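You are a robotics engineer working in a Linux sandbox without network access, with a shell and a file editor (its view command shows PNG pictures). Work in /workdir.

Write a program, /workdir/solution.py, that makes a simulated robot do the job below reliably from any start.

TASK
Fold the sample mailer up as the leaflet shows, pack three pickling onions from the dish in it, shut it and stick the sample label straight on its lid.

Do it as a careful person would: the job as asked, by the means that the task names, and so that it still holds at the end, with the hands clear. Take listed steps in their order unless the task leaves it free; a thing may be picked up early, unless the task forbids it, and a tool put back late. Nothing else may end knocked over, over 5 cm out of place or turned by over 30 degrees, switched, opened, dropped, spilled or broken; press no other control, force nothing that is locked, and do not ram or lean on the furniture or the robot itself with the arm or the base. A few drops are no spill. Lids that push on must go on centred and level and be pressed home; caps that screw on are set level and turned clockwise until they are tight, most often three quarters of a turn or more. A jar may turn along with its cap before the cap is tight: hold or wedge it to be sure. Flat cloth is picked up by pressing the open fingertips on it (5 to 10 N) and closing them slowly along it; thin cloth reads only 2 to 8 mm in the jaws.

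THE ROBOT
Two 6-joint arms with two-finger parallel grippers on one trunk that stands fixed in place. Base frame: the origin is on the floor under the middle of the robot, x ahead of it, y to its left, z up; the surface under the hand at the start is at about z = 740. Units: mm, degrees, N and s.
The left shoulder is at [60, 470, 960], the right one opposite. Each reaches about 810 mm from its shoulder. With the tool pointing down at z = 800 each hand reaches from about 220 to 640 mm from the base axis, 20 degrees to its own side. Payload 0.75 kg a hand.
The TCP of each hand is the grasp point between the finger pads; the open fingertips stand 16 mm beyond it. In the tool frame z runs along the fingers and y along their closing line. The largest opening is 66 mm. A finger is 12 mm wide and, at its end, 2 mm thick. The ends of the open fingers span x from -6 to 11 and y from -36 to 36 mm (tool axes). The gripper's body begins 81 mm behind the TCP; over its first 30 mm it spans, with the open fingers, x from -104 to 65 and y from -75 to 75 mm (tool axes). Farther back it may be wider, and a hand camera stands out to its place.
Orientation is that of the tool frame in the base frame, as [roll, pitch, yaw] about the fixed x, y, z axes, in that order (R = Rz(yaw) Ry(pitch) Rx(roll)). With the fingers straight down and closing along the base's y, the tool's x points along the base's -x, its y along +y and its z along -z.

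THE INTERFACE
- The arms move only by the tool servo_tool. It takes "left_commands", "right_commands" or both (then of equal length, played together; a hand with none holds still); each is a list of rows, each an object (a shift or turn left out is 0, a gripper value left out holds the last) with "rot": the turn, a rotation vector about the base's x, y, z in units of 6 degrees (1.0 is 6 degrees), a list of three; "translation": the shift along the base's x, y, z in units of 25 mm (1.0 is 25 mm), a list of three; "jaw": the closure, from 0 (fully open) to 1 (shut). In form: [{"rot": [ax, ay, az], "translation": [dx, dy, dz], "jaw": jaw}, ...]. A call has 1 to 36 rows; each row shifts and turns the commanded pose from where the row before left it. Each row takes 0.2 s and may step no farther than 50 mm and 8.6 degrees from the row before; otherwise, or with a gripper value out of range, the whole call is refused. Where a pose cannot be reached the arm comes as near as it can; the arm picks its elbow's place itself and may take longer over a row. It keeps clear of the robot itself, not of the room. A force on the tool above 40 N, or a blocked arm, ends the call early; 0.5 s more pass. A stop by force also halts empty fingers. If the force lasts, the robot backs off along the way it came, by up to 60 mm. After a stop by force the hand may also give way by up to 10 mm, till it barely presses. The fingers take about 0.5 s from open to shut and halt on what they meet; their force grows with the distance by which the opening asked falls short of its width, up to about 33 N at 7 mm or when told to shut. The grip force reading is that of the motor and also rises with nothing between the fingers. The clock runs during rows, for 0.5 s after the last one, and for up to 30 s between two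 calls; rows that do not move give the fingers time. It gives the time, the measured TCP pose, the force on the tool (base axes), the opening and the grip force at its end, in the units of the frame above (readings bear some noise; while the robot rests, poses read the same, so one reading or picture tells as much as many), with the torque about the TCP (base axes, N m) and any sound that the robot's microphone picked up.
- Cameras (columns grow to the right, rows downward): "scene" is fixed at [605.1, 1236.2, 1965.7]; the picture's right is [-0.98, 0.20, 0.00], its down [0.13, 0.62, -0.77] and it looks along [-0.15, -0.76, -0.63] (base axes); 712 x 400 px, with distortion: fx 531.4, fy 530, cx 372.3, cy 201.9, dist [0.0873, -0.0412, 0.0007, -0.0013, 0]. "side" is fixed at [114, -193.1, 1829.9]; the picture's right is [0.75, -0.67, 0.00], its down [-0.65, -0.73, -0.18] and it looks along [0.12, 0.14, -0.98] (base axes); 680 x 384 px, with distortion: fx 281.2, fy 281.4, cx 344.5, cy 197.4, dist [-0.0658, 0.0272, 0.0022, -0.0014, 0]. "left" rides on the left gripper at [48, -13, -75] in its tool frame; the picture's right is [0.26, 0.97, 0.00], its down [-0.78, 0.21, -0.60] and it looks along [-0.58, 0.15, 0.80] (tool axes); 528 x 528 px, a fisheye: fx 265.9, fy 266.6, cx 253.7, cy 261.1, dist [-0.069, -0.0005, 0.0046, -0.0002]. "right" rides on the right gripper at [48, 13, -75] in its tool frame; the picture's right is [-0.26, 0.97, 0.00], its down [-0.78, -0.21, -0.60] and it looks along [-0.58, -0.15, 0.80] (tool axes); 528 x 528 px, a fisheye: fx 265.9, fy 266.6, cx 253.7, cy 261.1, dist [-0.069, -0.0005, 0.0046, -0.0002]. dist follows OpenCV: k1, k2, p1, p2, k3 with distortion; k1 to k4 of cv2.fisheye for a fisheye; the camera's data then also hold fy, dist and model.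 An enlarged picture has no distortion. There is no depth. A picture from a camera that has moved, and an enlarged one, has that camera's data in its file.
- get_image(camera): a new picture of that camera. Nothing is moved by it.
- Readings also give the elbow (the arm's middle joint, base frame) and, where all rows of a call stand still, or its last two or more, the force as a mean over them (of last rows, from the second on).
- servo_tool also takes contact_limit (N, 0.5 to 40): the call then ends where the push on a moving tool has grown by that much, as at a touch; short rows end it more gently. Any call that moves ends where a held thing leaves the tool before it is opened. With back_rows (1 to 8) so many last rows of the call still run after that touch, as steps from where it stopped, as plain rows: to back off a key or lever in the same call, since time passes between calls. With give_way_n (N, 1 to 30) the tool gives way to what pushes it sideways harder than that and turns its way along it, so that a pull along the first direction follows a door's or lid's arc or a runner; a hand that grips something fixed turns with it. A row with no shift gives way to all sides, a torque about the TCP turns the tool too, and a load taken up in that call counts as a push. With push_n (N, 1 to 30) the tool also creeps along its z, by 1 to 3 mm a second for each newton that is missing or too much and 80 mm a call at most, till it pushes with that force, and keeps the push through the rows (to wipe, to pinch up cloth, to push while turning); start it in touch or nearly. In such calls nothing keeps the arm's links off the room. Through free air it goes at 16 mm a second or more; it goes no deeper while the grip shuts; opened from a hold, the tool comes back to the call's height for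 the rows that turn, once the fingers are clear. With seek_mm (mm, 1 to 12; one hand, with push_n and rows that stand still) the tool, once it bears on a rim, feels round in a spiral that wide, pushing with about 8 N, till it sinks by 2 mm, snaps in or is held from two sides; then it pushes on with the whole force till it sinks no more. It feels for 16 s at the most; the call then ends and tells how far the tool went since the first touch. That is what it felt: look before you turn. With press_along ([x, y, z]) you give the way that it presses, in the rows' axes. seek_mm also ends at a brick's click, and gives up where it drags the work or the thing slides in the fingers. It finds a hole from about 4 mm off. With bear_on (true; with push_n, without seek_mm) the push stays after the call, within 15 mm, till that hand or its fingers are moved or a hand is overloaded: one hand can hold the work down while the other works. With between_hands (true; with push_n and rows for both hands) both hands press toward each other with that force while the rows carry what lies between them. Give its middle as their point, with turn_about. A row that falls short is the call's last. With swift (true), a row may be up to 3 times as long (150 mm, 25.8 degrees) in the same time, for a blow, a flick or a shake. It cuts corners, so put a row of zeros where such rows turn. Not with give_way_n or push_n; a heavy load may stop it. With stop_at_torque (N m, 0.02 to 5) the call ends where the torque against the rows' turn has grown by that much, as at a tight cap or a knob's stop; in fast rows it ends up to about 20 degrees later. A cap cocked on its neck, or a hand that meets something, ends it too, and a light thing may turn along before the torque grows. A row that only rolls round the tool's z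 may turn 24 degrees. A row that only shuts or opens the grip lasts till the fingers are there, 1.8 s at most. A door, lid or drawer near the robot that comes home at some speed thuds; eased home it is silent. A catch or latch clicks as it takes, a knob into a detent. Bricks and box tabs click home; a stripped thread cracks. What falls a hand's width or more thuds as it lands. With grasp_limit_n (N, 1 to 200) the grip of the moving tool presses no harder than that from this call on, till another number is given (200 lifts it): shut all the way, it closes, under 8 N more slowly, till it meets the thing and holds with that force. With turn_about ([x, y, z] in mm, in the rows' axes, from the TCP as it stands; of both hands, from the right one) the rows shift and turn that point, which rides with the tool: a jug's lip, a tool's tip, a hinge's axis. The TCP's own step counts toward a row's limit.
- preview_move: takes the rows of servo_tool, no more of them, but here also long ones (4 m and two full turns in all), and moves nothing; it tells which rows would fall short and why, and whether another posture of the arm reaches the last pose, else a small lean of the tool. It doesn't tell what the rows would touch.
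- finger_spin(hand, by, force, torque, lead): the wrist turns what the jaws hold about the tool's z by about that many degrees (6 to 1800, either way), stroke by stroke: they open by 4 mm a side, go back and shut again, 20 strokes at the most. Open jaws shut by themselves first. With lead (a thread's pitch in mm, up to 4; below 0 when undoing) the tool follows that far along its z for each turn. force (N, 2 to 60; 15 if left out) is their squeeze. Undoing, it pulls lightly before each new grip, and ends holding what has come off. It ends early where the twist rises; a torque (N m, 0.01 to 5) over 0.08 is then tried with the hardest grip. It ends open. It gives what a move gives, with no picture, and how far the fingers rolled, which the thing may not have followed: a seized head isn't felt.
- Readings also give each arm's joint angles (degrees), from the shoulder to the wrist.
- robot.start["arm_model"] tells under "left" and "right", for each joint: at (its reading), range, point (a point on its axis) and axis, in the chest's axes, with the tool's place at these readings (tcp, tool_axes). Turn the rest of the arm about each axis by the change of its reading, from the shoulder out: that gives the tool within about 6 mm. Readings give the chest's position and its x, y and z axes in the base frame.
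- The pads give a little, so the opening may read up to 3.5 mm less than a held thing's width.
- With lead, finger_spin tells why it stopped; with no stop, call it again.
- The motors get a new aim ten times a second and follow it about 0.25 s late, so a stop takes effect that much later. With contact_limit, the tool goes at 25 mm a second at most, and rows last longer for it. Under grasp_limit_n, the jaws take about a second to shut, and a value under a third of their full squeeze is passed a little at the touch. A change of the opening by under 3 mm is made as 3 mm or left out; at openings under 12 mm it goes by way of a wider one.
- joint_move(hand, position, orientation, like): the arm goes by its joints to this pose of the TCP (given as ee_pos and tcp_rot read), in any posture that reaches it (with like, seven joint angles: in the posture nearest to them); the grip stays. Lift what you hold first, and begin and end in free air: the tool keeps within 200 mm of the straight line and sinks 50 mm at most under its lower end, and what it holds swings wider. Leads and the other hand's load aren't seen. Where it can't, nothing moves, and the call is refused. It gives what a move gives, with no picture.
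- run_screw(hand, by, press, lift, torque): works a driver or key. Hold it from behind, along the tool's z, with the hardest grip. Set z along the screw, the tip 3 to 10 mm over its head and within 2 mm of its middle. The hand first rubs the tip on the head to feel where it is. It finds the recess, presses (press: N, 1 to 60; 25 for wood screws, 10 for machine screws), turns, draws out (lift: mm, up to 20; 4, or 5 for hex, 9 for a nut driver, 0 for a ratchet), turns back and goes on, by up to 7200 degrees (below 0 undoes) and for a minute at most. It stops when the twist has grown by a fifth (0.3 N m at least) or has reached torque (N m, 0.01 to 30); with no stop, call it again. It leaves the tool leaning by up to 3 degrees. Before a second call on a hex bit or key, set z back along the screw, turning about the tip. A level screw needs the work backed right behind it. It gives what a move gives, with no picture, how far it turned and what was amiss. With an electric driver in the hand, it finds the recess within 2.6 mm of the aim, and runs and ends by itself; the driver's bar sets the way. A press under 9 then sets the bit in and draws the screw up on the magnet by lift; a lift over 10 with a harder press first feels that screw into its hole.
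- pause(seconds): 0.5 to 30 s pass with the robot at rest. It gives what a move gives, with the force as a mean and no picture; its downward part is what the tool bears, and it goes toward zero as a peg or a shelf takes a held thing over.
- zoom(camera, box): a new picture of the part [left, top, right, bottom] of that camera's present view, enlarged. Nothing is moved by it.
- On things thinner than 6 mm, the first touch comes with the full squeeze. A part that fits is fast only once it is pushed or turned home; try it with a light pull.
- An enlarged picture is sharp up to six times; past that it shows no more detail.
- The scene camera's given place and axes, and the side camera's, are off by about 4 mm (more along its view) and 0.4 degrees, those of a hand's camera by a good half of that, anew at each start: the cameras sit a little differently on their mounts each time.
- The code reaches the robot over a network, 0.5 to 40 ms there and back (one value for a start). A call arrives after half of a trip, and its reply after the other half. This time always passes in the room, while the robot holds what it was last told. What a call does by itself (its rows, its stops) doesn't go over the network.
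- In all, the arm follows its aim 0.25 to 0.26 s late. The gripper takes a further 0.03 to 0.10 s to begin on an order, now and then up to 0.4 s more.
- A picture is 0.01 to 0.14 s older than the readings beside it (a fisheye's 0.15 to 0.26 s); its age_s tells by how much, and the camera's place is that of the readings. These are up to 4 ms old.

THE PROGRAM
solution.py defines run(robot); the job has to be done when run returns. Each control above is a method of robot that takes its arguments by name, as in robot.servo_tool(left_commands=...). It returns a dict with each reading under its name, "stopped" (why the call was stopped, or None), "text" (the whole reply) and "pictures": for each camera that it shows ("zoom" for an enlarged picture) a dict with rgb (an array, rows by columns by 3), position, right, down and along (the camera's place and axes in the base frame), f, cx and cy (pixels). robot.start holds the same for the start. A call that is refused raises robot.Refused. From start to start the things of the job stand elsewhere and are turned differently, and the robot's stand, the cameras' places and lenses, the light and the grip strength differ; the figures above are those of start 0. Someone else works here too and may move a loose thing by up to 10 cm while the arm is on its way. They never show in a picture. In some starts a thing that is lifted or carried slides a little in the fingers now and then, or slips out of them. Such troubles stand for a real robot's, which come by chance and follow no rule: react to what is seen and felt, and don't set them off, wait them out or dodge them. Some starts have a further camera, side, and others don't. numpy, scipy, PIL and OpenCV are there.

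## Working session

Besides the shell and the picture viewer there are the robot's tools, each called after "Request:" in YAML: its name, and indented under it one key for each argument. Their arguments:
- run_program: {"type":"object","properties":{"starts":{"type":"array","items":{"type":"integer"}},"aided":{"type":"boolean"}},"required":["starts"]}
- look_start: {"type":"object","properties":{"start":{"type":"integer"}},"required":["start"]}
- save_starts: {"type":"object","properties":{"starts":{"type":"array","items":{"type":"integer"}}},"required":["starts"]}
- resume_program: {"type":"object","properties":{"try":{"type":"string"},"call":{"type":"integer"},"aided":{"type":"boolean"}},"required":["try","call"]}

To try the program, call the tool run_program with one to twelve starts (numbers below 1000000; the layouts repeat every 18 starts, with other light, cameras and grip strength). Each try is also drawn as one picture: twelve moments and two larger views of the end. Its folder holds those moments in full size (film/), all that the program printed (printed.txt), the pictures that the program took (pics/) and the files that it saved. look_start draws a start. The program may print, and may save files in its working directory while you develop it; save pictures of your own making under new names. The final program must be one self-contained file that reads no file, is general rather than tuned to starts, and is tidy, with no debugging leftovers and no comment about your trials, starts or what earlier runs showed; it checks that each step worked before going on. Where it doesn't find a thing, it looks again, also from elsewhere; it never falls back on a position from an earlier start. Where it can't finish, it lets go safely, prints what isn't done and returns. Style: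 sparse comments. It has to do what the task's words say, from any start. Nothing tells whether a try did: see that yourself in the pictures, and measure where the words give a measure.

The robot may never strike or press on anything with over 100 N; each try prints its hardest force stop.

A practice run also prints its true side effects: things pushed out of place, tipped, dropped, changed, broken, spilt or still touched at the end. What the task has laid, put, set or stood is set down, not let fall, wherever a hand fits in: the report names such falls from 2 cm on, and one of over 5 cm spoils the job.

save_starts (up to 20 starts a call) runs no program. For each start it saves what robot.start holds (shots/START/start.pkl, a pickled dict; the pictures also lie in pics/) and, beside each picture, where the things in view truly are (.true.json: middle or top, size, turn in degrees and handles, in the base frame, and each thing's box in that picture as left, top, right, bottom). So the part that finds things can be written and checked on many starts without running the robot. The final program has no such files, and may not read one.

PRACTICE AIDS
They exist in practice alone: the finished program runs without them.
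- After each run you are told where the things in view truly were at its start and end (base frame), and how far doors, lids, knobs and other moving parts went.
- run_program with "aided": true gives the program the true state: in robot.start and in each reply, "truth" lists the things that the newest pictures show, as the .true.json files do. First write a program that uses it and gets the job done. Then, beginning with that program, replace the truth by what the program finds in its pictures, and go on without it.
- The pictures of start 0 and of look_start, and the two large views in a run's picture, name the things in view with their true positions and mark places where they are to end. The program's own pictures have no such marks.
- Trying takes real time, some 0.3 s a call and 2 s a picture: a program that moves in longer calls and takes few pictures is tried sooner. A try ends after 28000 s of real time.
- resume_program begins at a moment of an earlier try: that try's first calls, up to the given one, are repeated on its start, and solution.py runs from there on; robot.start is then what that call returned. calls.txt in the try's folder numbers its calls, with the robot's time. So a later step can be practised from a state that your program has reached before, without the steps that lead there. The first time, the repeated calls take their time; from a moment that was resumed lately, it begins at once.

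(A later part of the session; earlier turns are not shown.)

```bash
cd /workdir && cat src/h_fold.py
```

```text
def suffix(side):
    return "R" if side > 0 else "L"


def arc(a, r):
    """A point at that angle and distance from a side wall's foot."""
    return 98.3 + r * cos(a), 1.5 + r * sin(a)


class Folder(Bench):
    """The folds of the leaflet. Creases spring back by nearly half, so each is bent well past square."""

    def __init__(self, rig, mailer):
        super().__init__(rig, mailer)
        self.pressed, self.clicked = {}, set()

    def steady(self, side):
        """Holds the mailer by its base, between the raised walls."""
        self.hold(side, (39, -5), lean(23, -15), vec(0.5, 1, 0), height=90)

    def pin_base(self, gap=6):
        """Holds the base near the back wall, where the front wall won't reach."""
        self.hold(-1, (-28, 30), lean(28), vec(0.1, 1, 0), height=90, gap=gap)

    def pin_strip(self):
        """Holds the mailer by its flat left strip, clear of the walls that fold over the base."""
        self.hold(-1, (189, 8), lean(25, 17), facing(25, 17, 90), height=100)

    def wall_pose(self, end, a, r, u, roll, heading=0.0, tilt=58.0, force=0.0, gap=66.0, side=1):
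        """A hand's lower finger outside the back (end 1) or front wall, at an angle and a distance from its foot."""
        flip, out, inward = vec(1, end, 1), vec(0, cos(a), sin(a)), vec(0, -sin(a), cos(a))
        T = self.tool(side, flip * (vec(u, 56.5, 1.5) + r * out - 2 * inward), flip * lean(tilt, heading),
                      vec(0, -cos(roll), -end * sin(roll)), flip * vec(0, sin(roll), -cos(roll)), gap)
        return T, 1 - gap / 66, self.along(side, force * flip * inward)

    def bear(self, name, at, radius, rest):
        """Presses a wall down till the finger has truly come to its angle: further, if the wall came to rest short before."""
        hand = self.hand(1)
        angle = self.pressed[name] + (88 - rest) / 0.7 if name in self.pressed else 154
        for a in range(150, 180, 3):
            stopped = self.rig.move({hand: [at(a)]}, speed=4)
            self.pressed[name] = a + np.degrees((hand.T - hand.aimed)[:3, 3] @ unit(at(a)[2]) / radius)
            log("   touch bear", a, self.pressed[name], np.linalg.norm(hand.force))
            if stopped or self.pressed[name] > angle - 1 or np.linalg.norm(hand.force) > 30:
                break
        log("bear", a, self.pressed[name], np.linalg.norm(hand.force))

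    def lift_back(self):
        """Bends the lid's right wing off the table, slips a finger under it, and raises lid and back wall."""
        rig, hand, at = self.rig, self.hand(1), partial(self.wall_pose, 1)
        self.travel({hand: (self.tool(1, vec(150, 60, 70), lean(10)), 0)})
        self.hold(-1, (30, 180), lean(35), force=14)
        for v in (187, 184, 190):
            self.scoop(1, (87.3, v), (1, 0), 55.2, 30, 4.5)
            self.look(wingR=(0, 20))
            if self.angle("wingR") > 4.5:
                break
        self.lift_off(-1)
        self.hold(-1, (51, -12), lean(46, -15), facing(46, -15, 12))
        self.go(1, at(3, 130, 160, 0)[0], 0)
        rig.move({hand: [at(1.5, 130, 150, 0), at(1.5, 130, 130, 0), at(4, 130, 110, 0)]}, speed=6)
        rig.move({hand: [at(12, 128, 95, 10), at(25, 125, 82, 25), at(45, 120, 75, 45, 5), at(70, 115, 70, 70, 10),
                         at(98, 110, 70, 90, 12)]}, speed=6, spin=4)
        self.expect(back=48)
        rig.move({hand: [at(70, 115, 70, 70, 10), at(40, 120, 70, 50, 5)]}, speed=8)
        rig.fly({hand: [at(38, 115, 175, 50, 5)]}, speed=15)
        self.lift_off(-1)
        self.look(back=(0, 70))
        if self.angle("back") < 30:
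            raise Failed("the finger missed the lid")

    def behind_back(self, u, side=1):
        a = self.mailer.angles["back"] - 14
        return self.wall_pose(1, a, 108, u, a + 10, 8, side=side)

    def straddle_back(self, side):
        """Brings a hand's fingers to either side of the lid."""
        self.go(side, self.behind_back(180, side)[0], 0, 100)
        self.rig.fly({self.hand(side): [self.behind_back(70, side)]}, speed=15)

    def crease_back(self, hard):
        """Turns the back wall over toward the base, and presses it if it is to stand upright."""
        rig, hand, at, rest = self.rig, self.hand(1), partial(self.wall_pose, 1), self.angle("back")
        self.straddle_back(1)
        over = [at(95, 96, 70, 90, 12), at(120, 84, 72, 100, 25, 52, 1), at(140 if hard else 130, 73, 76, 106, 33, 47, 2)]
        self.expect(back=130)
        rig.move({hand: over}, speed=6, spin=4)
        if hard:
            self.bear("back", lambda a: at(a, 68, 76, 106, 35, 46, 5), 68, rest)
        rep(self, 'over', 'wingR', 'backearR', 'lid', 'back')
        self.expect(back=85 if hard else 65)
        rig.move({hand: [(T, 0, np.zeros(3)) for T, _, _ in over[::-1]] + [self.behind_back(u) for u in (70, 180)]}, speed=10)

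    def rock(self):
        """Tips the mailer back by its lid, which lifts all of its front off the table. Tells the way back."""
        rig, hand = self.rig, self.hand(-1)

        def at(a):
            return self.tool(-1, vec(55, 50.5 + 130 * cos(a), 1.5 + 130 * sin(a)), lean(40, -50), facing(40, -50, -90))

        first = self.mailer.angles["back"]
        self.go(-1, at(first + 9), 1, 120)
        self.confirm()
        a = first - 16
        for _ in range(5):
            rig.move({hand: [at(a)]}, speed=5)
            self.expect(back=a - 4)
            self.look(back=(a - 14, first), tilt=(0, 28))
            if 12.5 < self.mailer.angles["tilt"] < 21:
                return [at(a + 12), at(first + 12)]
            a = max(a + self.mailer.angles["tilt"] - 17, 25)
        raise Failed("the mailer won't tip back")

    def lift_front(self):
        """Slips a finger under the tipped front wall, presses the base back down and raises the wall."""
        rig, hand, at = self.rig, self.hand(1), partial(self.wall_pose, -1)
        release = self.rock()
        self.go(1, at(18, 56, 156, 3, 0, 62)[0], 0)
        rig.move({hand: [at(20, 48, 110, 8, 0, 66), at(22, 45, 78, 14, 0, 66)]}, speed=10)
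        rep(self, 'under', 'front', 'back')
        rig.move({self.hand(-1): release}, speed=8)
        rep(self, 'released', 'front', 'back')
        self.expect(back=self.mailer.angles["back"] + self.mailer.angles["tilt"], tilt=0)
        self.pin_base(20)
        rep(self, 'pressed', 'front', 'back', 'frontearR')
        self.look(front=(0, 40), frontearR=(0, 40), back=(45, 80))
        rig.move({hand: [at(30, 46, 76, 28, 0, 65), at(45, 48, 74, 45, 5, 62)]}, speed=5, spin=4)

    def straddle_front(self):
        at, a = partial(self.wall_pose, -1), min(self.mailer.angles["front"] - 18, 62)
        self.go(1, at(a, 85, 72, a + 14, 5)[0], 0, 110)
        self.rig.fly({self.hand(1): [at(a, 50, 72, a + 14, 5)]}, speed=12)

    def crease_front(self):
        """Turns the front wall, which the right hand straddles, over onto the base and presses it."""
        rig, hand, at, rest = self.rig, self.hand(1), partial(self.wall_pose, -1), self.angle("front")
        over = [at(70, 50, 72, 72, 10), at(95, 50, 72, 88, 12), at(120, 51, 72, 84, 16, 54, 1, 50), at(140, 52, 72, 78, 18, 49, 3, 40)]
        self.expect(front=145)
        rig.move({hand: over}, speed=5, spin=4)
        self.bear("front", lambda a: at(a, 53, 72, 76, 18, 48, 5, 40), 53, rest)
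        rep(self, 'over', 'front', 'back', 'frontearR')
        self.expect(front=86)
        rig.move({hand: [(T, jaw, np.zeros(3)) for T, jaw, _ in over[:0:-1]] + [at(66, r, 72, 80, 5) for r in (50, 90)]}, speed=10)

    def ear(self, side, end, force):
        """end is 1 at the back wall and -1 at the front wall."""
        rig, hand = self.rig, self.hand(side)
        name = ("back" if end > 0 else "front") + "ear" + suffix(side)

        def at(a, r, w, force=0.0):
            out, inward = vec(cos(a), -end * sin(a), 0), vec(-sin(a), -end * cos(a), 0)
            tip = vec(95, end * 58.5, w) + r * out - (3 + 6 * abs(cos(a))) * inward
            tilt, heading = np.interp(a, (-55, -20), (53, 46)), np.interp(a, (30, 110), (-10, -17 - 7 * end))
            T = self.tool(side, tip, lean(tilt, heading), facing(tilt, heading, 0))
            return T, 1, self.along(side, force * (inward - 0.3 * Z))

        first = self.mailer.angles[name] - 24
        self.go(side, at(first, 50, 70)[0], 1, height=70)
        rig.fly({hand: [at(first, 44, 36)[0]]})
        self.expect(**{name: 130})
        path = [at(a, r, w, 0.02 * a) for a, r, w in ((0, 42, 30), (30, 42, 24), (55, 40, 18), (80, 38, 13), (105, 38, 11), (130, 38, 11))
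                if a > first]
        rig.move({hand: path + [at(153 + 6 * end + force, 38, 11, force)]}, speed=6)
        rig.wait(1)
        rep(self, name, name, 'front', 'back')
        self.expect(**{name: 84})
        rig.move({hand: [at(a, r, w) for a, r, w in ((125, 40, 12), (100, 42, 16), (70, 48, 25), (45, 57, 42), (35, 62, 70))]}, speed=10)
        self.look(**{name: (0, 100), "back" if end > 0 else "front": (65, 95)})

    def right_up(self):
        """Folding the ears leaves the walls leaning out; a nudge by the left hand brings them back to where they were creased."""
        rig, hand = self.rig, self.hand(-1)

        def front(a, force=0.0):
            return self.tool(-1, vec(62, -60.5 - 52 * cos(a), 52 * sin(a)), lean(20, -40)), 1, self.along(-1, force * Y)

        if self.angle("front") < 87:
            clear = self.angle("front") - 22
            self.go(-1, front(clear)[0], 1, 100)
            rig.move({hand: [front(94, 2)] * 2}, speed=4)
            rep(self, 'nudged', 'front', 'back')
            rig.move({hand: [front(clear)]}, speed=8)
            self.expect(front=86)
        if self.angle("back") < 87:
            self.straddle_back(-1)
            rig.move({hand: [self.wall_pose(1, 97, 100, 70, 90, 12, side=-1)]}, speed=6, spin=4)
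            rep(self, 'nudged', 'front', 'back')
            self.expect(back=86)
            rig.move({hand: [self.behind_back(u, -1) for u in (70, 180)]}, speed=10)

    def roll_pose(self, side, u, w, tilt, gap, pitch=0.0, inward=0.0, down=0.0):
        """The tip of the finger that is nearer the mailer's middle; the jaws lie across a side wall."""
        T = self.tool(side, vec(u, pitch / 3 - 5, w), turn(X, pitch) @ lean(tilt), -Y, -X, gap)
        return T, 1 - gap / 66, self.along(side, -vec(inward, 0, down))

    def loosen(self, side):
        """Bends a side strip off the table and sweeps it upright once."""
        rig, hand, s = self.rig, self.hand(side), suffix(side)
        for v in (0, -5, 5, 0):
            self.scoop(side, (166.6, v), (1, 0), 67.7, 66, 4.5, height=75)
            self.look(**{"inner" + s: (0, 50), "top" + s: (0, 30)})
            if self.mailer.angles["inner" + s] + self.mailer.angles["top" + s] > 22:
                break
        else:
            raise Failed("a side wall won't come off the table")

        def ramp(u, w, tilt, force=0):
            return self.tool(side, vec(u, 0, w), lean(tilt), -Y, X), 0, self.along(side, -force * X)

        rig.fly({hand: [ramp(238, 55, 12), ramp(232, 14, 16)]})
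        rig.move({hand: [ramp(207, 14, 28, 1)] + [ramp(*arc(a, 100), 28, 1) for a in range(15, 91, 15)]}, speed=6)
        rep(self, 'swept', 'outer' + s, 'top' + s, 'inner' + s)
        rig.move({hand: [ramp(*p) for p in ((*arc(70, 106), 25), (170, 95, 20), (200, 140, 15), (235, 140, 15))]}, speed=14)
        self.look(**{"outer" + s: (0, 50), "inner" + s: (10, 60)}, front=(60, 95), back=(60, 95))

    def strip_path(self, side, *points):
        return {self.hand(side): [self.roll_pose(side, *p) for p in points]}

    def raise_strip(self, side):
        """Stands a loosened strip up against the ears and breaks its top over them."""
        rig, path, s = self.rig, partial(self.strip_path, side), suffix(side)
        N = ('outer' + s, 'top' + s, 'inner' + s, 'front', 'back')
        self.go(side, *self.roll_pose(side, 225, 130, 25, 30)[:2], 110)
        rig.fly(path((215, 62, 38, 30), (195, 52, 38, 30), (*arc(28, 88), 38, 30)), within=1.5)
        rep(self, 'out', *N)
        rig.move(path((*arc(40, 74), 38, 30, 0, 1), (*arc(60, 74), 38, 45, 0, 1), (*arc(80, 74), 33, 58, 0, 2),
                      (97, 75, 30, 58, 0, 3)), speed=4, spin=4)
        rep(self, 'up', *N)
        # Pressing close to the inner crease makes the top crease give instead.
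        for p in ((93, 74, 30, 58, 0, 3, 2), (90, 71, 30, 58, 0, 3, 4), (88, 67, 28, 58, 5, 2, 5),
                  (87, 63, 25, 58, 10, 1, 5), (86, 58, 20, 58, 16, 0, 4)):
            rig.move(path(p, p), speed=3, spin=4)
        rep(self, 'break', *N)

    def press_ridge(self, side):
        """One finger stands a rolled wall up, if it has sprung open, and the other's face presses its top flat."""
        rig, hand, path, s = self.rig, self.hand(side), partial(self.strip_path, side), suffix(side)
        N = ('outer' + s, 'top' + s, 'inner' + s, 'front', 'back')
        self.go(side, *self.roll_pose(side, 112, 115, 55, 66)[:2], 100)
        rig.fly(path((110, 92, 55, 66)))
        rig.move(path((68, 92, 55, 66, 0, 1), (81, 80, 57, 42, 0, 1), (84, 70, 58, 36, 0, 1, 2)), speed=6)
        rep(self, 'up', *N)
        for w, down in ((66, 6), (64, 11), (63, 15)):
            rig.move(path(*[(83, w, 58, 36, 0, 1, down)] * 2), speed=3)
            rep(self, 'ridge %s %s' % (self.mailer.T[:3, :3].T @ (hand.T - hand.aimed)[:3, 3], hand.force), *N)
            if np.linalg.norm(hand.force) > 24:
                break

    def tuck_in(self, side):
        """Turns the inner wall down between the fingers, drags it and eases off, so that its tabs drop into their slots."""
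        rig, hand, path, s = self.rig, self.hand(side), partial(self.strip_path, side), suffix(side)
        N = ('outer' + s, 'top' + s, 'inner' + s, 'front', 'back')
        rig.move(path((76, 50, 14, 50, 22), (60, 34, 13, 48, 26), (58, 18, 12, 46, 26)), speed=4, spin=4)
        rep(self, 'wide', *N)
        rig.move(path(*[(u, 18, 8, gap, 26) for u, gap in ((64, 38), (64, 38), (73, 29), (73, 29), (80, 21), (80, 21))]))
        rep(self, 'pinch %.0f' % hand.width, *N)
        rig.move(path(*[(94, 18, 4, 0, 26)] * 7), grasp_limit_n=15)
        rep(self, 'pinch %.0f' % hand.width, *N)
        rig.move(path(*[(94, 14, 4, 0, 26, 0, 8)] * 2), speed=3)
        rep(self, 'drag %.0f %s' % (hand.width, hand.force), *N)
        rig.move(path(*[(88, 14, 4, 14, 26)] * 3, *[(82, 16, 6, 26, 26)] * 2), grasp_limit_n=200)
        rep(self, 'eased %.0f' % hand.width, *N)
        rig.move(path((78, 30, 8, 36, 26), (78, 60, 12, 40, 26), (86, 115, 15, 40, 26)), speed=12)
        rep(self, 'off', *N)
        self.expect(**{"outer" + s: 70, "top" + s: 60, "inner" + s: 80})

    def roll(self, side):
        """Rolls a loosened strip over the ears till its tabs click home."""
        rig, path, s = self.rig, partial(self.strip_path, side), suffix(side)
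        rig.clicks = 0
        if self.angle("outer" + s) < 44:
            self.raise_strip(side)
            self.tuck_in(side)
        self.press_ridge(side)
        for _ in range(2):
            if not rig.clicks:
                rig.move(path((84, 65, 45, 46, 0, 1, 3), (84, 62, 28, 58, 5, 1, 3), (82, 56, 20, 58, 16, 0, 3)), speed=4, spin=4)
                self.tuck_in(side)
                self.press_ridge(side)
        rig.move(path((83, 80, 58, 50), (105, 120, 50, 60)), speed=10)
        self.expect(**{"outer" + s: 90, "top" + s: 88, "inner" + s: 92})
        if rig.clicks:
            self.clicked.add(side)

    def carry(self, place):
        """Takes the mailer by its finished left wall and slides it to a place."""
        rig, hand = self.rig, self.hand(-1)
        self.go(-1, *self.roll_pose(-1, 74, 90, 0, 40, 26)[:2], 110)
        self.confirm()
        rig.fly({hand: [self.roll_pose(-1, 74, 30, 0, 40, 26)]}, within=1.5)
        rig.move({hand: [self.roll_pose(-1, 92, 30, 0, 4, 26)] * 5}, grasp_limit_n=15)
        self.slide(place)

    def slide(self, place):
        self.mailer.place = place
        self.rig.fly({self.hand(-1): [self.roll_pose(-1, 92, 30, 0, 4, 26)]}, speed=15, within=1.5)

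    def let_go(self):
        rig, hand = self.rig, self.hand(-1)
        rig.move({hand: [(hand.aimed, None, np.zeros(3))] + [self.roll_pose(-1, 74, 30, 0, 40, 26)] * 3}, grasp_limit_n=200)
        rig.fly({hand: [self.roll_pose(-1, 74, 95, 0, 40, 26)]})
```

```bash
cd /workdir && cat src/k_run.py src/i_pack.py src/j_label.py
```

```text
EAR = 82


class Job(Labeller):
    """The steps in their order, each repeated till it is seen to have worked."""

    def __init__(self, rig, mailer):
        super().__init__(rig, mailer)
        self.row, self.packed, self.label = X, [], None

    def withdraw(self, let_go):
        """Takes both hands clear; after a mishap they first let go and back off along their fingers."""
        for hand in self.rig.hands:
            if let_go:
                jaw, T = max(0, 1 - (hand.width + 16) / 66), hand.aimed
                with suppress(OutOfReach):
                    self.rig.move({hand: [(T, jaw, np.zeros(3))] * 3 + [shifted(T, 10 * Z - 45 * T[:3, 2])]}, speed=8, grasp_limit_n=200)
            elif hand.push.any():
                self.lift_off(-hand.side)
        self.park(1, -1)

    def attempt(self, step, done, enough=None, tries=3, **ranges):
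        """Runs a step and looks, with the creases that it works on anywhere in their ranges."""
        moved = 0
        while tries and not done():
            trouble = None
            mark(self, step)
            try:
                step()
            except Failed as error:
                trouble = error
                log("TROUBLE", error, trace())
            self.withdraw(trouble)
            self.look(**ranges)
            moved += isinstance(trouble, Moved)
            tries -= not isinstance(trouble, Moved) or moved > 3
        if not (enough or done)():
            raise Failed(trouble or "it did not hold")

    def survey(self):
        if len(self.find_dish(3)) < 3:
            raise Failed("three onions are not to be seen")
        self.find_label()
        self.park(1, -1)
        self.look()

    def raise_back(self):
        self.bring("back")
        if self.angle("back") < 30:
            self.lift_back()
        self.pin_strip()
        self.crease_back(False)

    def raise_front(self):
        self.bring("front")
        if self.angle("front") < 40:
            self.lift_front()
        else:
            self.pin_base()
            self.straddle_front()
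        self.crease_front()

    def square_back(self):
        self.bring("front")
        self.pin_strip()
        self.crease_back(True)

    def ears(self, side):
        self.bring("ears" + suffix(side))
        self.steady(-side)
        for end, name in ((-1, "frontear"), (1, "backear")):
            if (angle := self.angle(name + suffix(side))) < EAR:
                self.ear(side, end, 3 if angle < 50 else 5)

    def side_wall(self, side):
        if side < 0:
            self.bring("sideL")
            self.steady(1)
        else:
            self.carry(self.lane("sideR")[0])
            self.rig.move({self.hand(-1): [(self.hand(-1).aimed, 1, -14 * Z)] * 2}, grasp_limit_n=200)
            self.look()
        if self.angle("outer" + suffix(side)) < 15:
            self.loosen(side)
        if side < 0:
            self.right_up()
        self.roll(side)
        if side > 0:
            self.park(1)
            self.slide(self.lane("box")[0])
            self.let_go()

    def fold(self):
        at_least = lambda least, *names: lambda: self.angle(*names) >= least
        self.attempt(self.raise_back, at_least(52, "back"), back=(0, 90), backearL=(-30, 0), backearR=(-30, 0))
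        self.attempt(self.raise_front, at_least(85, "front"), at_least(78, "front"), 4,
                     front=(0, 100), back=(30, 90), frontearL=(-40, 0), frontearR=(-40, 10))
        self.attempt(self.square_back, at_least(85, "back"), at_least(78, "back"),
                     back=(40, 100), backearL=(-40, 0), backearR=(-40, 0), wingR=(-5, 10))
        walls = {"front": (60, 95), "back": (60, 95)}
        for side in (-1, 1):
            names = [end + "ear" + suffix(side) for end in ("front", "back")]
            self.attempt(partial(self.ears, side), at_least(EAR, *names), at_least(74, *names), **walls, **dict.fromkeys(names, (0, 100)))
        for side in (-1, 1):
            outer, top, inner = (name + suffix(side) for name in ("outer", "top", "inner"))
            self.attempt(partial(self.side_wall, side), lambda: side in self.clicked, at_least(84, outer),
                         **walls, **{outer: (0, 95), inner: (0, 110), top: (0, 90)})

    def pack_one(self):
        self.bring("box")
        loose = self.find_dish(3 - len(self.packed))
        if not loose:
            raise Failed("no more onions are to be seen")
        u, v = max(((-42, 14), (42, 14), (0, -8), (0, 24), (-42, -20), (42, -20)),
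                   key=lambda spot: min([np.linalg.norm(p[:2] - spot) for p in self.packed] + [48]))
        self.put(self.pick(min(loose, key=lambda p: p[1])), u, v)

    def pack(self):
        self.attempt(self.pack_one, lambda: len(self.packed) >= 3, tries=7)

    def fold_flaps(self):
        self.bring("box")
        self.crease_lid()

    def lower_lid(self):
        self.bring("box")
        self.shut()

    def close(self):
        flaps = ("wingL", "wingR", "tuck")
        self.attempt(self.fold_flaps, lambda: self.angle(*flaps) > 62, lid=(-10, 40), **dict.fromkeys(flaps, (0, 110)))
        self.attempt(self.lower_lid, lambda: self.angle("lid") > 85, lid=(0, 95))

    def place_label(self):
        self.bring("box")
        self.take_label()
        self.lay_label()
        self.park(1, -1, height=120)
        self.look()
        self.label = self.label_on_lid()

    def stick(self):
        self.attempt(self.place_label, lambda: self.label is not None)
        self.smooth_label(*self.label[:2])


def run(robot):
    rig = Rig(robot)
    job, todo = Job(rig, None), ["folding the mailer", "packing the onions", "shutting the lid", "sticking on the label"]
    begin(job)
    try:
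        job.mailer = calibrate(rig)
        job.survey()
        for stage in (job.fold, job.pack, job.close, job.stick):
            stage()
            todo.pop(0)
        job.withdraw(False)
    except (Failed, robot.Refused) as error:
        log("GAVE UP", error, trace())
        print(f"Not done: {', '.join(todo) or 'clearing the hands'} ({error}).")
        with suppress(Failed, robot.Refused):
            if job.mailer:
                job.withdraw(True)
    finish(job)


class Packer(Folder):
    """The onions and the lid."""

    def onions(self, shots):
        """The onions in view: those outside the mailer, and (in its frame) those in it."""
        found = [(p, apply(inv(self.mailer.T), p)) for p in find_onions(shots, self.mailer)]
        return [p for p, q in found if np.any(np.abs(q[:2]) > (100, 60))], [q for _, q in found if np.all(np.abs(q[:2]) < (85, 50))]

    def find_dish(self, least):
        """Looks for loose onions, from further places while fewer than that many show. The dish lies along their row."""
        rig, hand = self.rig, self.hand(-1)
        for at in ((330, 330, 950), (420, 280, 960), (300, 420, 940), (330, 120, 980)):
            self.go(-1, pose(aim(-Z, -X), at), 0)
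            loose = self.onions([rig.shot(name) for name in (hand.name, *rig.fixed)])[0]
            if len(loose) >= least:
                break
        if len(loose) >= 3:
            middle = np.mean(loose[:3], 0)
            self.row = np.linalg.svd(loose[:3] - middle)[2][0]
            dish = pose(np.column_stack([self.row, np.cross(Z, self.row), Z]), (*middle[:2], TABLE))
            self.around["dish"] = apply(dish, box_points((-122, -47, 0), (122, 47, 18), 10))
        self.around["onions"] = np.reshape([p + box_points((-18, -18, -18), (18, 18, 22)) for p in loose], (-1, 3))
        log("onions", loose)
        return loose

    def grasp_pose(self, middle):
        """A hand over an onion, pitched as it will be in the mailer, with its camera on a side that the arm allows."""
        for side in (-1, 1):
            hand = self.hand(side)
            for across in (self.row, np.cross(Z, self.row)):
                for camera in sorted((np.cross(Z, across), np.cross(across, Z)), key=lambda d: d @ vec(1, side, 0)):
                    T = pose(aim(camera * sin(20) - Z * cos(20), camera), middle + 4 * Z)
                    with suppress(OutOfReach):
                        if min(hand.posture(shifted(T, up * Z))[4] for up in (0, 90)) > 15 and clearance(T, 0, BOUNDS) > 5:
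                            return side, T
        raise OutOfReach("an onion lies out of reach")

    def pick(self, middle):
        """Takes up an onion, following it if it has been moved. Tells which hand has it."""
        rig = self.rig
        for _ in range(3):
            side, T = self.grasp_pose(middle)
            hand = self.hand(side)
            self.go(side, shifted(T, 75 * Z), 0.1, 100)
            near = self.onions([rig.shot(hand.name)])[0]
            if not near:
                raise Moved("an onion has been moved")
            middle, last = min(near, key=lambda p: np.linalg.norm(p - middle)), middle
            log("onion", last, middle, [t['centre'] for t in rig.robot.get_image(camera=hand.name).get('truth', []) if t['name'] == 'pickling onion'])
            if np.linalg.norm(middle - last) < 20:
                break
        T = shifted(T, middle - last)
        rig.fly({hand: [shifted(T, -40 * T[:3, 2])]}, within=1.5)
        rig.move({hand: [T]}, speed=10)
        rig.move({hand: [(T, 1)] * 8}, grasp_limit_n=8)
        log("grip", hand.width, rig.reply['left_grasp_force'], (hand.T - T)[:3, 3])
        rig.move({hand: [shifted(T, 80 * Z)]}, speed=16)
        if not 28 < hand.width < 56:
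            raise Failed("an onion was missed")
        return side

    def put(self, side, u, v):
        """Sets the onion in a hand on the mailer's floor."""
        rig, hand = self.rig, self.hand(side)
        for _ in range(3):
            T = self.tool(side, vec(side * u, v, 14), turn(X, 20) @ lean(-side * u / 4.5), Y)
            self.go(side, shifted(T, 85 * Z), 1, 105)
            if self.look() < 6:
                break
        if not 28 < hand.width < 56:
            raise Failed("an onion slipped")
        rig.fly({hand: [shifted(T, 12 * Z)]}, speed=12, within=2)
        rig.move({hand: [T]}, speed=4)
        rep(self, 'set %s' % (hand.T - T)[:3, 3])
        rig.move({hand: [(hand.aimed, 1 - min(hand.width + 11, 66) / 66)] * 4}, grasp_limit_n=200)
        rig.move({hand: [shifted(T, 85 * Z)]}, speed=12)
        self.packed = self.onions([rig.shot(hand.name)])[1]
        log("packed", self.packed)

    def on_lid(self, side, u, s, n, tilt, gap, finger=False):
        """Jaws across the lid; s runs up from its hinge and n out of its inner face. finger: the tip on that side is meant."""
        F = panel_frames(self.mailer.angles)["lid"]
        back, camera = F[:3, :3] @ vec(sin(tilt), cos(tilt), 0), F[:3, :3] @ vec(-cos(tilt), sin(tilt), 0)
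        return self.tool(side, apply(F, (u, 121.4 + s, n)), back, camera, F[:3, 2] if finger else None, gap), 1 - gap / 66

    def hold_lid(self):
        rig, hand, at = self.rig, self.hand(-1), partial(self.on_lid, -1)
        self.go(-1, *at(170, 100, 0, 75, 50))
        self.confirm()
        rig.fly({hand: [at(70, 72, 0, 75, 50)]}, speed=15, within=1.5)
        rig.move({hand: [at(70, 72, 0, 75, 0)] * 4}, grasp_limit_n=200)

    def flap_path(self, side, hinge, out, tilt, force=0.0):
        """One finger sweeps a flap of the lid round to its inner face while the other passes behind the lid."""
        return [(*self.on_lid(side, *vec(*hinge) + d * vec(*out), n, tilt, 66, True), self.along(side, -force * push * Y))
                for d, n, push in ((75, -20, 0), (40, -20, 0), (40, 10, 1), (36, 33, 1), (26, 44, 1), (8, 48, 0.7), (-14, 42, 0.3), (-30, 31, 0))]

    def crease_flap(self, side, hinge, out, tilt, gap):
        rig, hand, path = self.rig, self.hand(side), self.flap_path(side, hinge, out, tilt, 2.5)
        self.go(side, *path[0][:2])
        rig.fly({hand: [path[1]]}, speed=15)
        holder = self.hand(-side)
        for T, jaw, push in path[2:]:
            rig.move({hand: [(T, jaw, push)], holder: [(holder.aimed, None, -push)]}, speed=6)
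            rep(self, 'swept %s %s' % tuple(self.mailer.T[:3, :3].T @ (h.T - h.aimed)[:3, 3] for h in rig.hands), 'wingL', 'wingR', 'tuck', 'lid')
        tip = vec(*hinge) - 36 * vec(*out)
        rig.move({hand: [self.on_lid(side, *tip, n, tilt, g) for n, g in ((-2, 52), (2, 38), (gap / 2 + 2, gap + 12), *[(gap / 2, gap)] * 4)]},
                 speed=4, grasp_limit_n=15)
        rep(self, 'squeezed %.1f' % hand.width, 'wingL', 'wingR', 'tuck', 'lid', 'back')

    def leave_flap(self, side, hinge, out, tilt):
        rig, hand, path = self.rig, self.hand(side), self.flap_path(side, hinge, out, tilt)
        clear = self.on_lid(side, *vec(*hinge) + 75 * vec(*out), 36, tilt, 66, True)
        rig.move({hand: [(hand.aimed, 0)] * 2 + path[:3:-1] + [clear]}, speed=8, grasp_limit_n=200)
        rep(self, 'left', 'wingL', 'wingR', 'tuck', 'lid', 'back')

    def crease_lid(self):
        rig, tuck, wing = self.rig, ((22, 109.8), (0, 1), 30), ((87.3, 60), (1, 0), 60)
        self.hold_lid()
        self.crease_flap(1, *tuck, 22)
        self.leave_flap(1, *tuck)
        self.expect(tuck=80)
        self.crease_flap(1, *wing, 0)
        self.expect(wingR=170)
        rig.move({self.hand(-1): [self.on_lid(-1, 70, 72, 0, 75, 50)] * 3 + [self.on_lid(-1, 170, 100, 0, 75, 50)]}, speed=12)
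        self.crease_flap(-1, *wing, 0)
        self.expect(wingR=90, wingL=90)
        self.leave_flap(-1, *wing)
        self.leave_flap(1, *wing)

    def corner_pose(self, lid, tuck, s, r=28):
        """One fingertip on the lid, s from its hinge, and the other on the tuck flap."""
        frames = panel_frames({**self.mailer.angles, "lid": lid, "tuck": tuck})
        rear, front = apply(frames["lid"], (15, 121.4 + s, -2)), apply(frames["tuck"], (15, 231.2 + r, -2))
        gap = np.linalg.norm(rear - front)
        back = np.cross(X, rear - front) / gap * cos(20) + X * sin(20)
        return self.tool(1, (rear + front) / 2, back, X), 1 - gap / 66

    def shut(self):
        rig, hand = self.rig, self.hand(1)
        N = ('lid', 'tuck', 'back', 'front', 'wingL', 'wingR')
        lid = self.mailer.angles["lid"]
        T, _ = self.corner_pose(lid, 120, 96)
        self.go(1, shifted(T, 60 * Z), 1 - 56 / 66, 200)
        self.confirm()
        rig.fly({hand: [shifted(T, 30 * Z)]}, within=1.5)
        rig.move({hand: [shifted(T, 15 * Z), (T, 1 - 44 / 66)]}, speed=5)
        rep(self, 'down', *N)
        for a, t, s in ((lid, 120, 96), (15, 120, 94), (30, 120, 91), (45, 120, 88), (56, 120, 86), (66, 118, 84)):
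            rig.move({hand: [self.corner_pose(a, t, s)] * 2}, speed=5, spin=4)
            rep(self, 'arc %s' % (self.mailer.T[:3, :3].T @ (hand.T - hand.aimed)[:3, 3]), *N)

        def on_top(a, pitch, gap):
            at = apply(panel_frames({**self.mailer.angles, "lid": a})["lid"], (15, 205, -2))
            return self.tool(1, at, turn(X, pitch) @ lean(20), X, Y, gap), 1 - gap / 66

        for a, pitch, gap in ((68, 30, 44), (72, 20, 60), (82, 10, 66), (91, 5, 66), (95, 5, 66)):
            rig.move({hand: [on_top(a, pitch, gap)] * 2}, speed=4, spin=4)
            rep(self, 'top %s' % (self.mailer.T[:3, :3].T @ (hand.T - hand.aimed)[:3, 3]), *N, pic=(0, 0, 70) if a in (68,) else None)
        self.lift_off(1)
        self.expect(lid=90, tuck=90)


LID_TOP = 67.5


class Labeller(Packer):
    """The label: its free end is curled up between upright fingers, then it is laid on the lid."""

    def find_label(self):
        """Where the label lies on its feeder."""
        rig, hand = self.rig, self.hand(1)
        for at in ((340, -385, 940), (400, -330, 980), (300, -440, 960)):
            self.go(1, pose(aim(-Z, -X), at), 0)
            shots = [rig.shot(hand.name)]
            if (place := spot_label(shots)) is not None:
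                place, clear = fit_label(shots, place)
                log("label", place, round(clear, 2))
                if clear > 0.2:
                    self.around["feeder"] = apply(label_frame(place, TABLE), box_points((-22, -60, 0), (99, 60, 76), 10))
                    return place
        raise Failed("there is no label on the feeder")

    def take_label(self):
        rig, hand = self.rig, self.hand(1)
        place = self.find_label()
        self.go(1, label_frame(place) @ pose(aim(-Z, -Y), (10, 45, 60)), 0)
        place, clear = fit_label([rig.shot(hand.name)], place, reach=6)
        log("label", place, round(clear, 2))
        if clear < 0.2:
            raise Moved("the label has been moved")
        L = label_frame(place)

        def at(along, up, gap=66.0, tilt=8):
            """The tip of the finger on the robot's side, measured from the label's free end."""
            R = aim(-lean(-tilt), -Y)
            return L @ pose(R, vec(along - 45, 0, up) - R @ (2, -np.sign(R[0, 1]) * gap / 2, 16)), 1 - gap / 66

        self.go(1, *at(-5, 20), 100)
        self.land({hand: at(-5, -9.2)[0]}, 3)
        rig.move({hand: [(*at(-4, -8), np.zeros(3))] * 2}, speed=3)
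        rig.move({hand: [at(1, -6), at(5, -2), at(11, 4), at(17, 9)]}, speed=2)
        label_state(self, 'curl', L)
        rig.move({hand: [at(17, 9, gap) for gap in (58, 50, 42, 34, 26, 18, 10, 0, 0, 0)]}, speed=4, grasp_limit_n=200)
        rig.move({hand: [at(40, 35, 0), at(85, 85, 0), at(95, 110, 0)]}, speed=4.5)
        label_state(self, 'off', L)

    def lay_label(self, free=63):
        rig, hand, holder = self.rig, self.hand(1), self.hand(-1)

        def at(v, w, slope=50, gap=0):
            """The lower fingertip, measured from where the label's far end is to lie."""
            return self.tool(1, vec(17, 41 + v, LID_TOP + w), lean(90 - slope, -90), X, -Y, gap), 1 - gap / 66

        for _ in range(3):
            self.go(1, *at(-free * cos(50), free * sin(50) + 20), 170)
            if self.look() < 6:
                break
        rig.fly({hand: [at(-free * cos(50), free * sin(50) + 4)]}, within=1)
        rig.move({hand: [at(-(free - 1.5) * cos(a), (free - 1.5) * sin(a)) for a in (46, 46, 35, 22, 8, 8)]}, speed=3)
        label_state(self, 'lay', self.mailer.T)
        T = self.tool(-1, vec(-12, 24, LID_TOP), lean(52, 15), facing(52, 15, 90))
        self.go(-1, shifted(T, 22 * Z), 1, 120)
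        self.touch({holder: T}, 6)
        rig.move({hand: [at(1.5 - free, 7, 50, gap) for gap in (7, 14, 20, 20)]})
        rig.move({hand: [at(-20 - free, 8, 50, 20), at(-38 - free, 8, 52, 20)]}, speed=3)
        label_state(self, 'pulled', self.mailer.T)
        self.lift_off(1, -1)

    def label_on_lid(self):
        """The label's place on the lid (u, v and its turn from straight), if it is there."""
        rig, T = self.rig, self.mailer.T
        self.go(1, self.tool(1, vec(45, 0, 140), lean(10), -X), 1, 140)
        place, clear = fit_label([rig.shot("right")], vec(*apply(T, (17, 0, 0))[:2], self.mailer.place[2] + 90), TABLE + LID_TOP, 20)
        found = vec(*apply(inv(T), (*place[:2], TABLE))[:2], place[2] - self.mailer.place[2] - 90)
        log("on lid", found, round(clear, 2))
        return found if clear > 0.25 else None

    def smooth_label(self, u, v):
        """Wipes the label down from end to end while the other hand holds the lid."""
        rig, hand = self.rig, self.hand(1)

        def at(along):
            return self.tool(1, vec(u, v + along, LID_TOP), lean(25, -20), facing(25, -20, 0))

        T = self.tool(-1, vec(55, 0, LID_TOP), lean(25))
        self.travel({hand: (shifted(at(39), 20 * Z), 1), self.hand(-1): (shifted(T, 20 * Z), 1)}, 120)
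        self.confirm()
        self.touch({self.hand(-1): T}, 9)
        height = self.touch({hand: at(39)}, 4)[0]
        rig.move({hand: [(shifted(at(along), height * Z), 1, self.along(1, vec(0, -2, -4))) for along in (35, -45)]}, speed=5)
        label_state(self, 'wiped', self.mailer.T)
        self.lift_off(1, -1)
```

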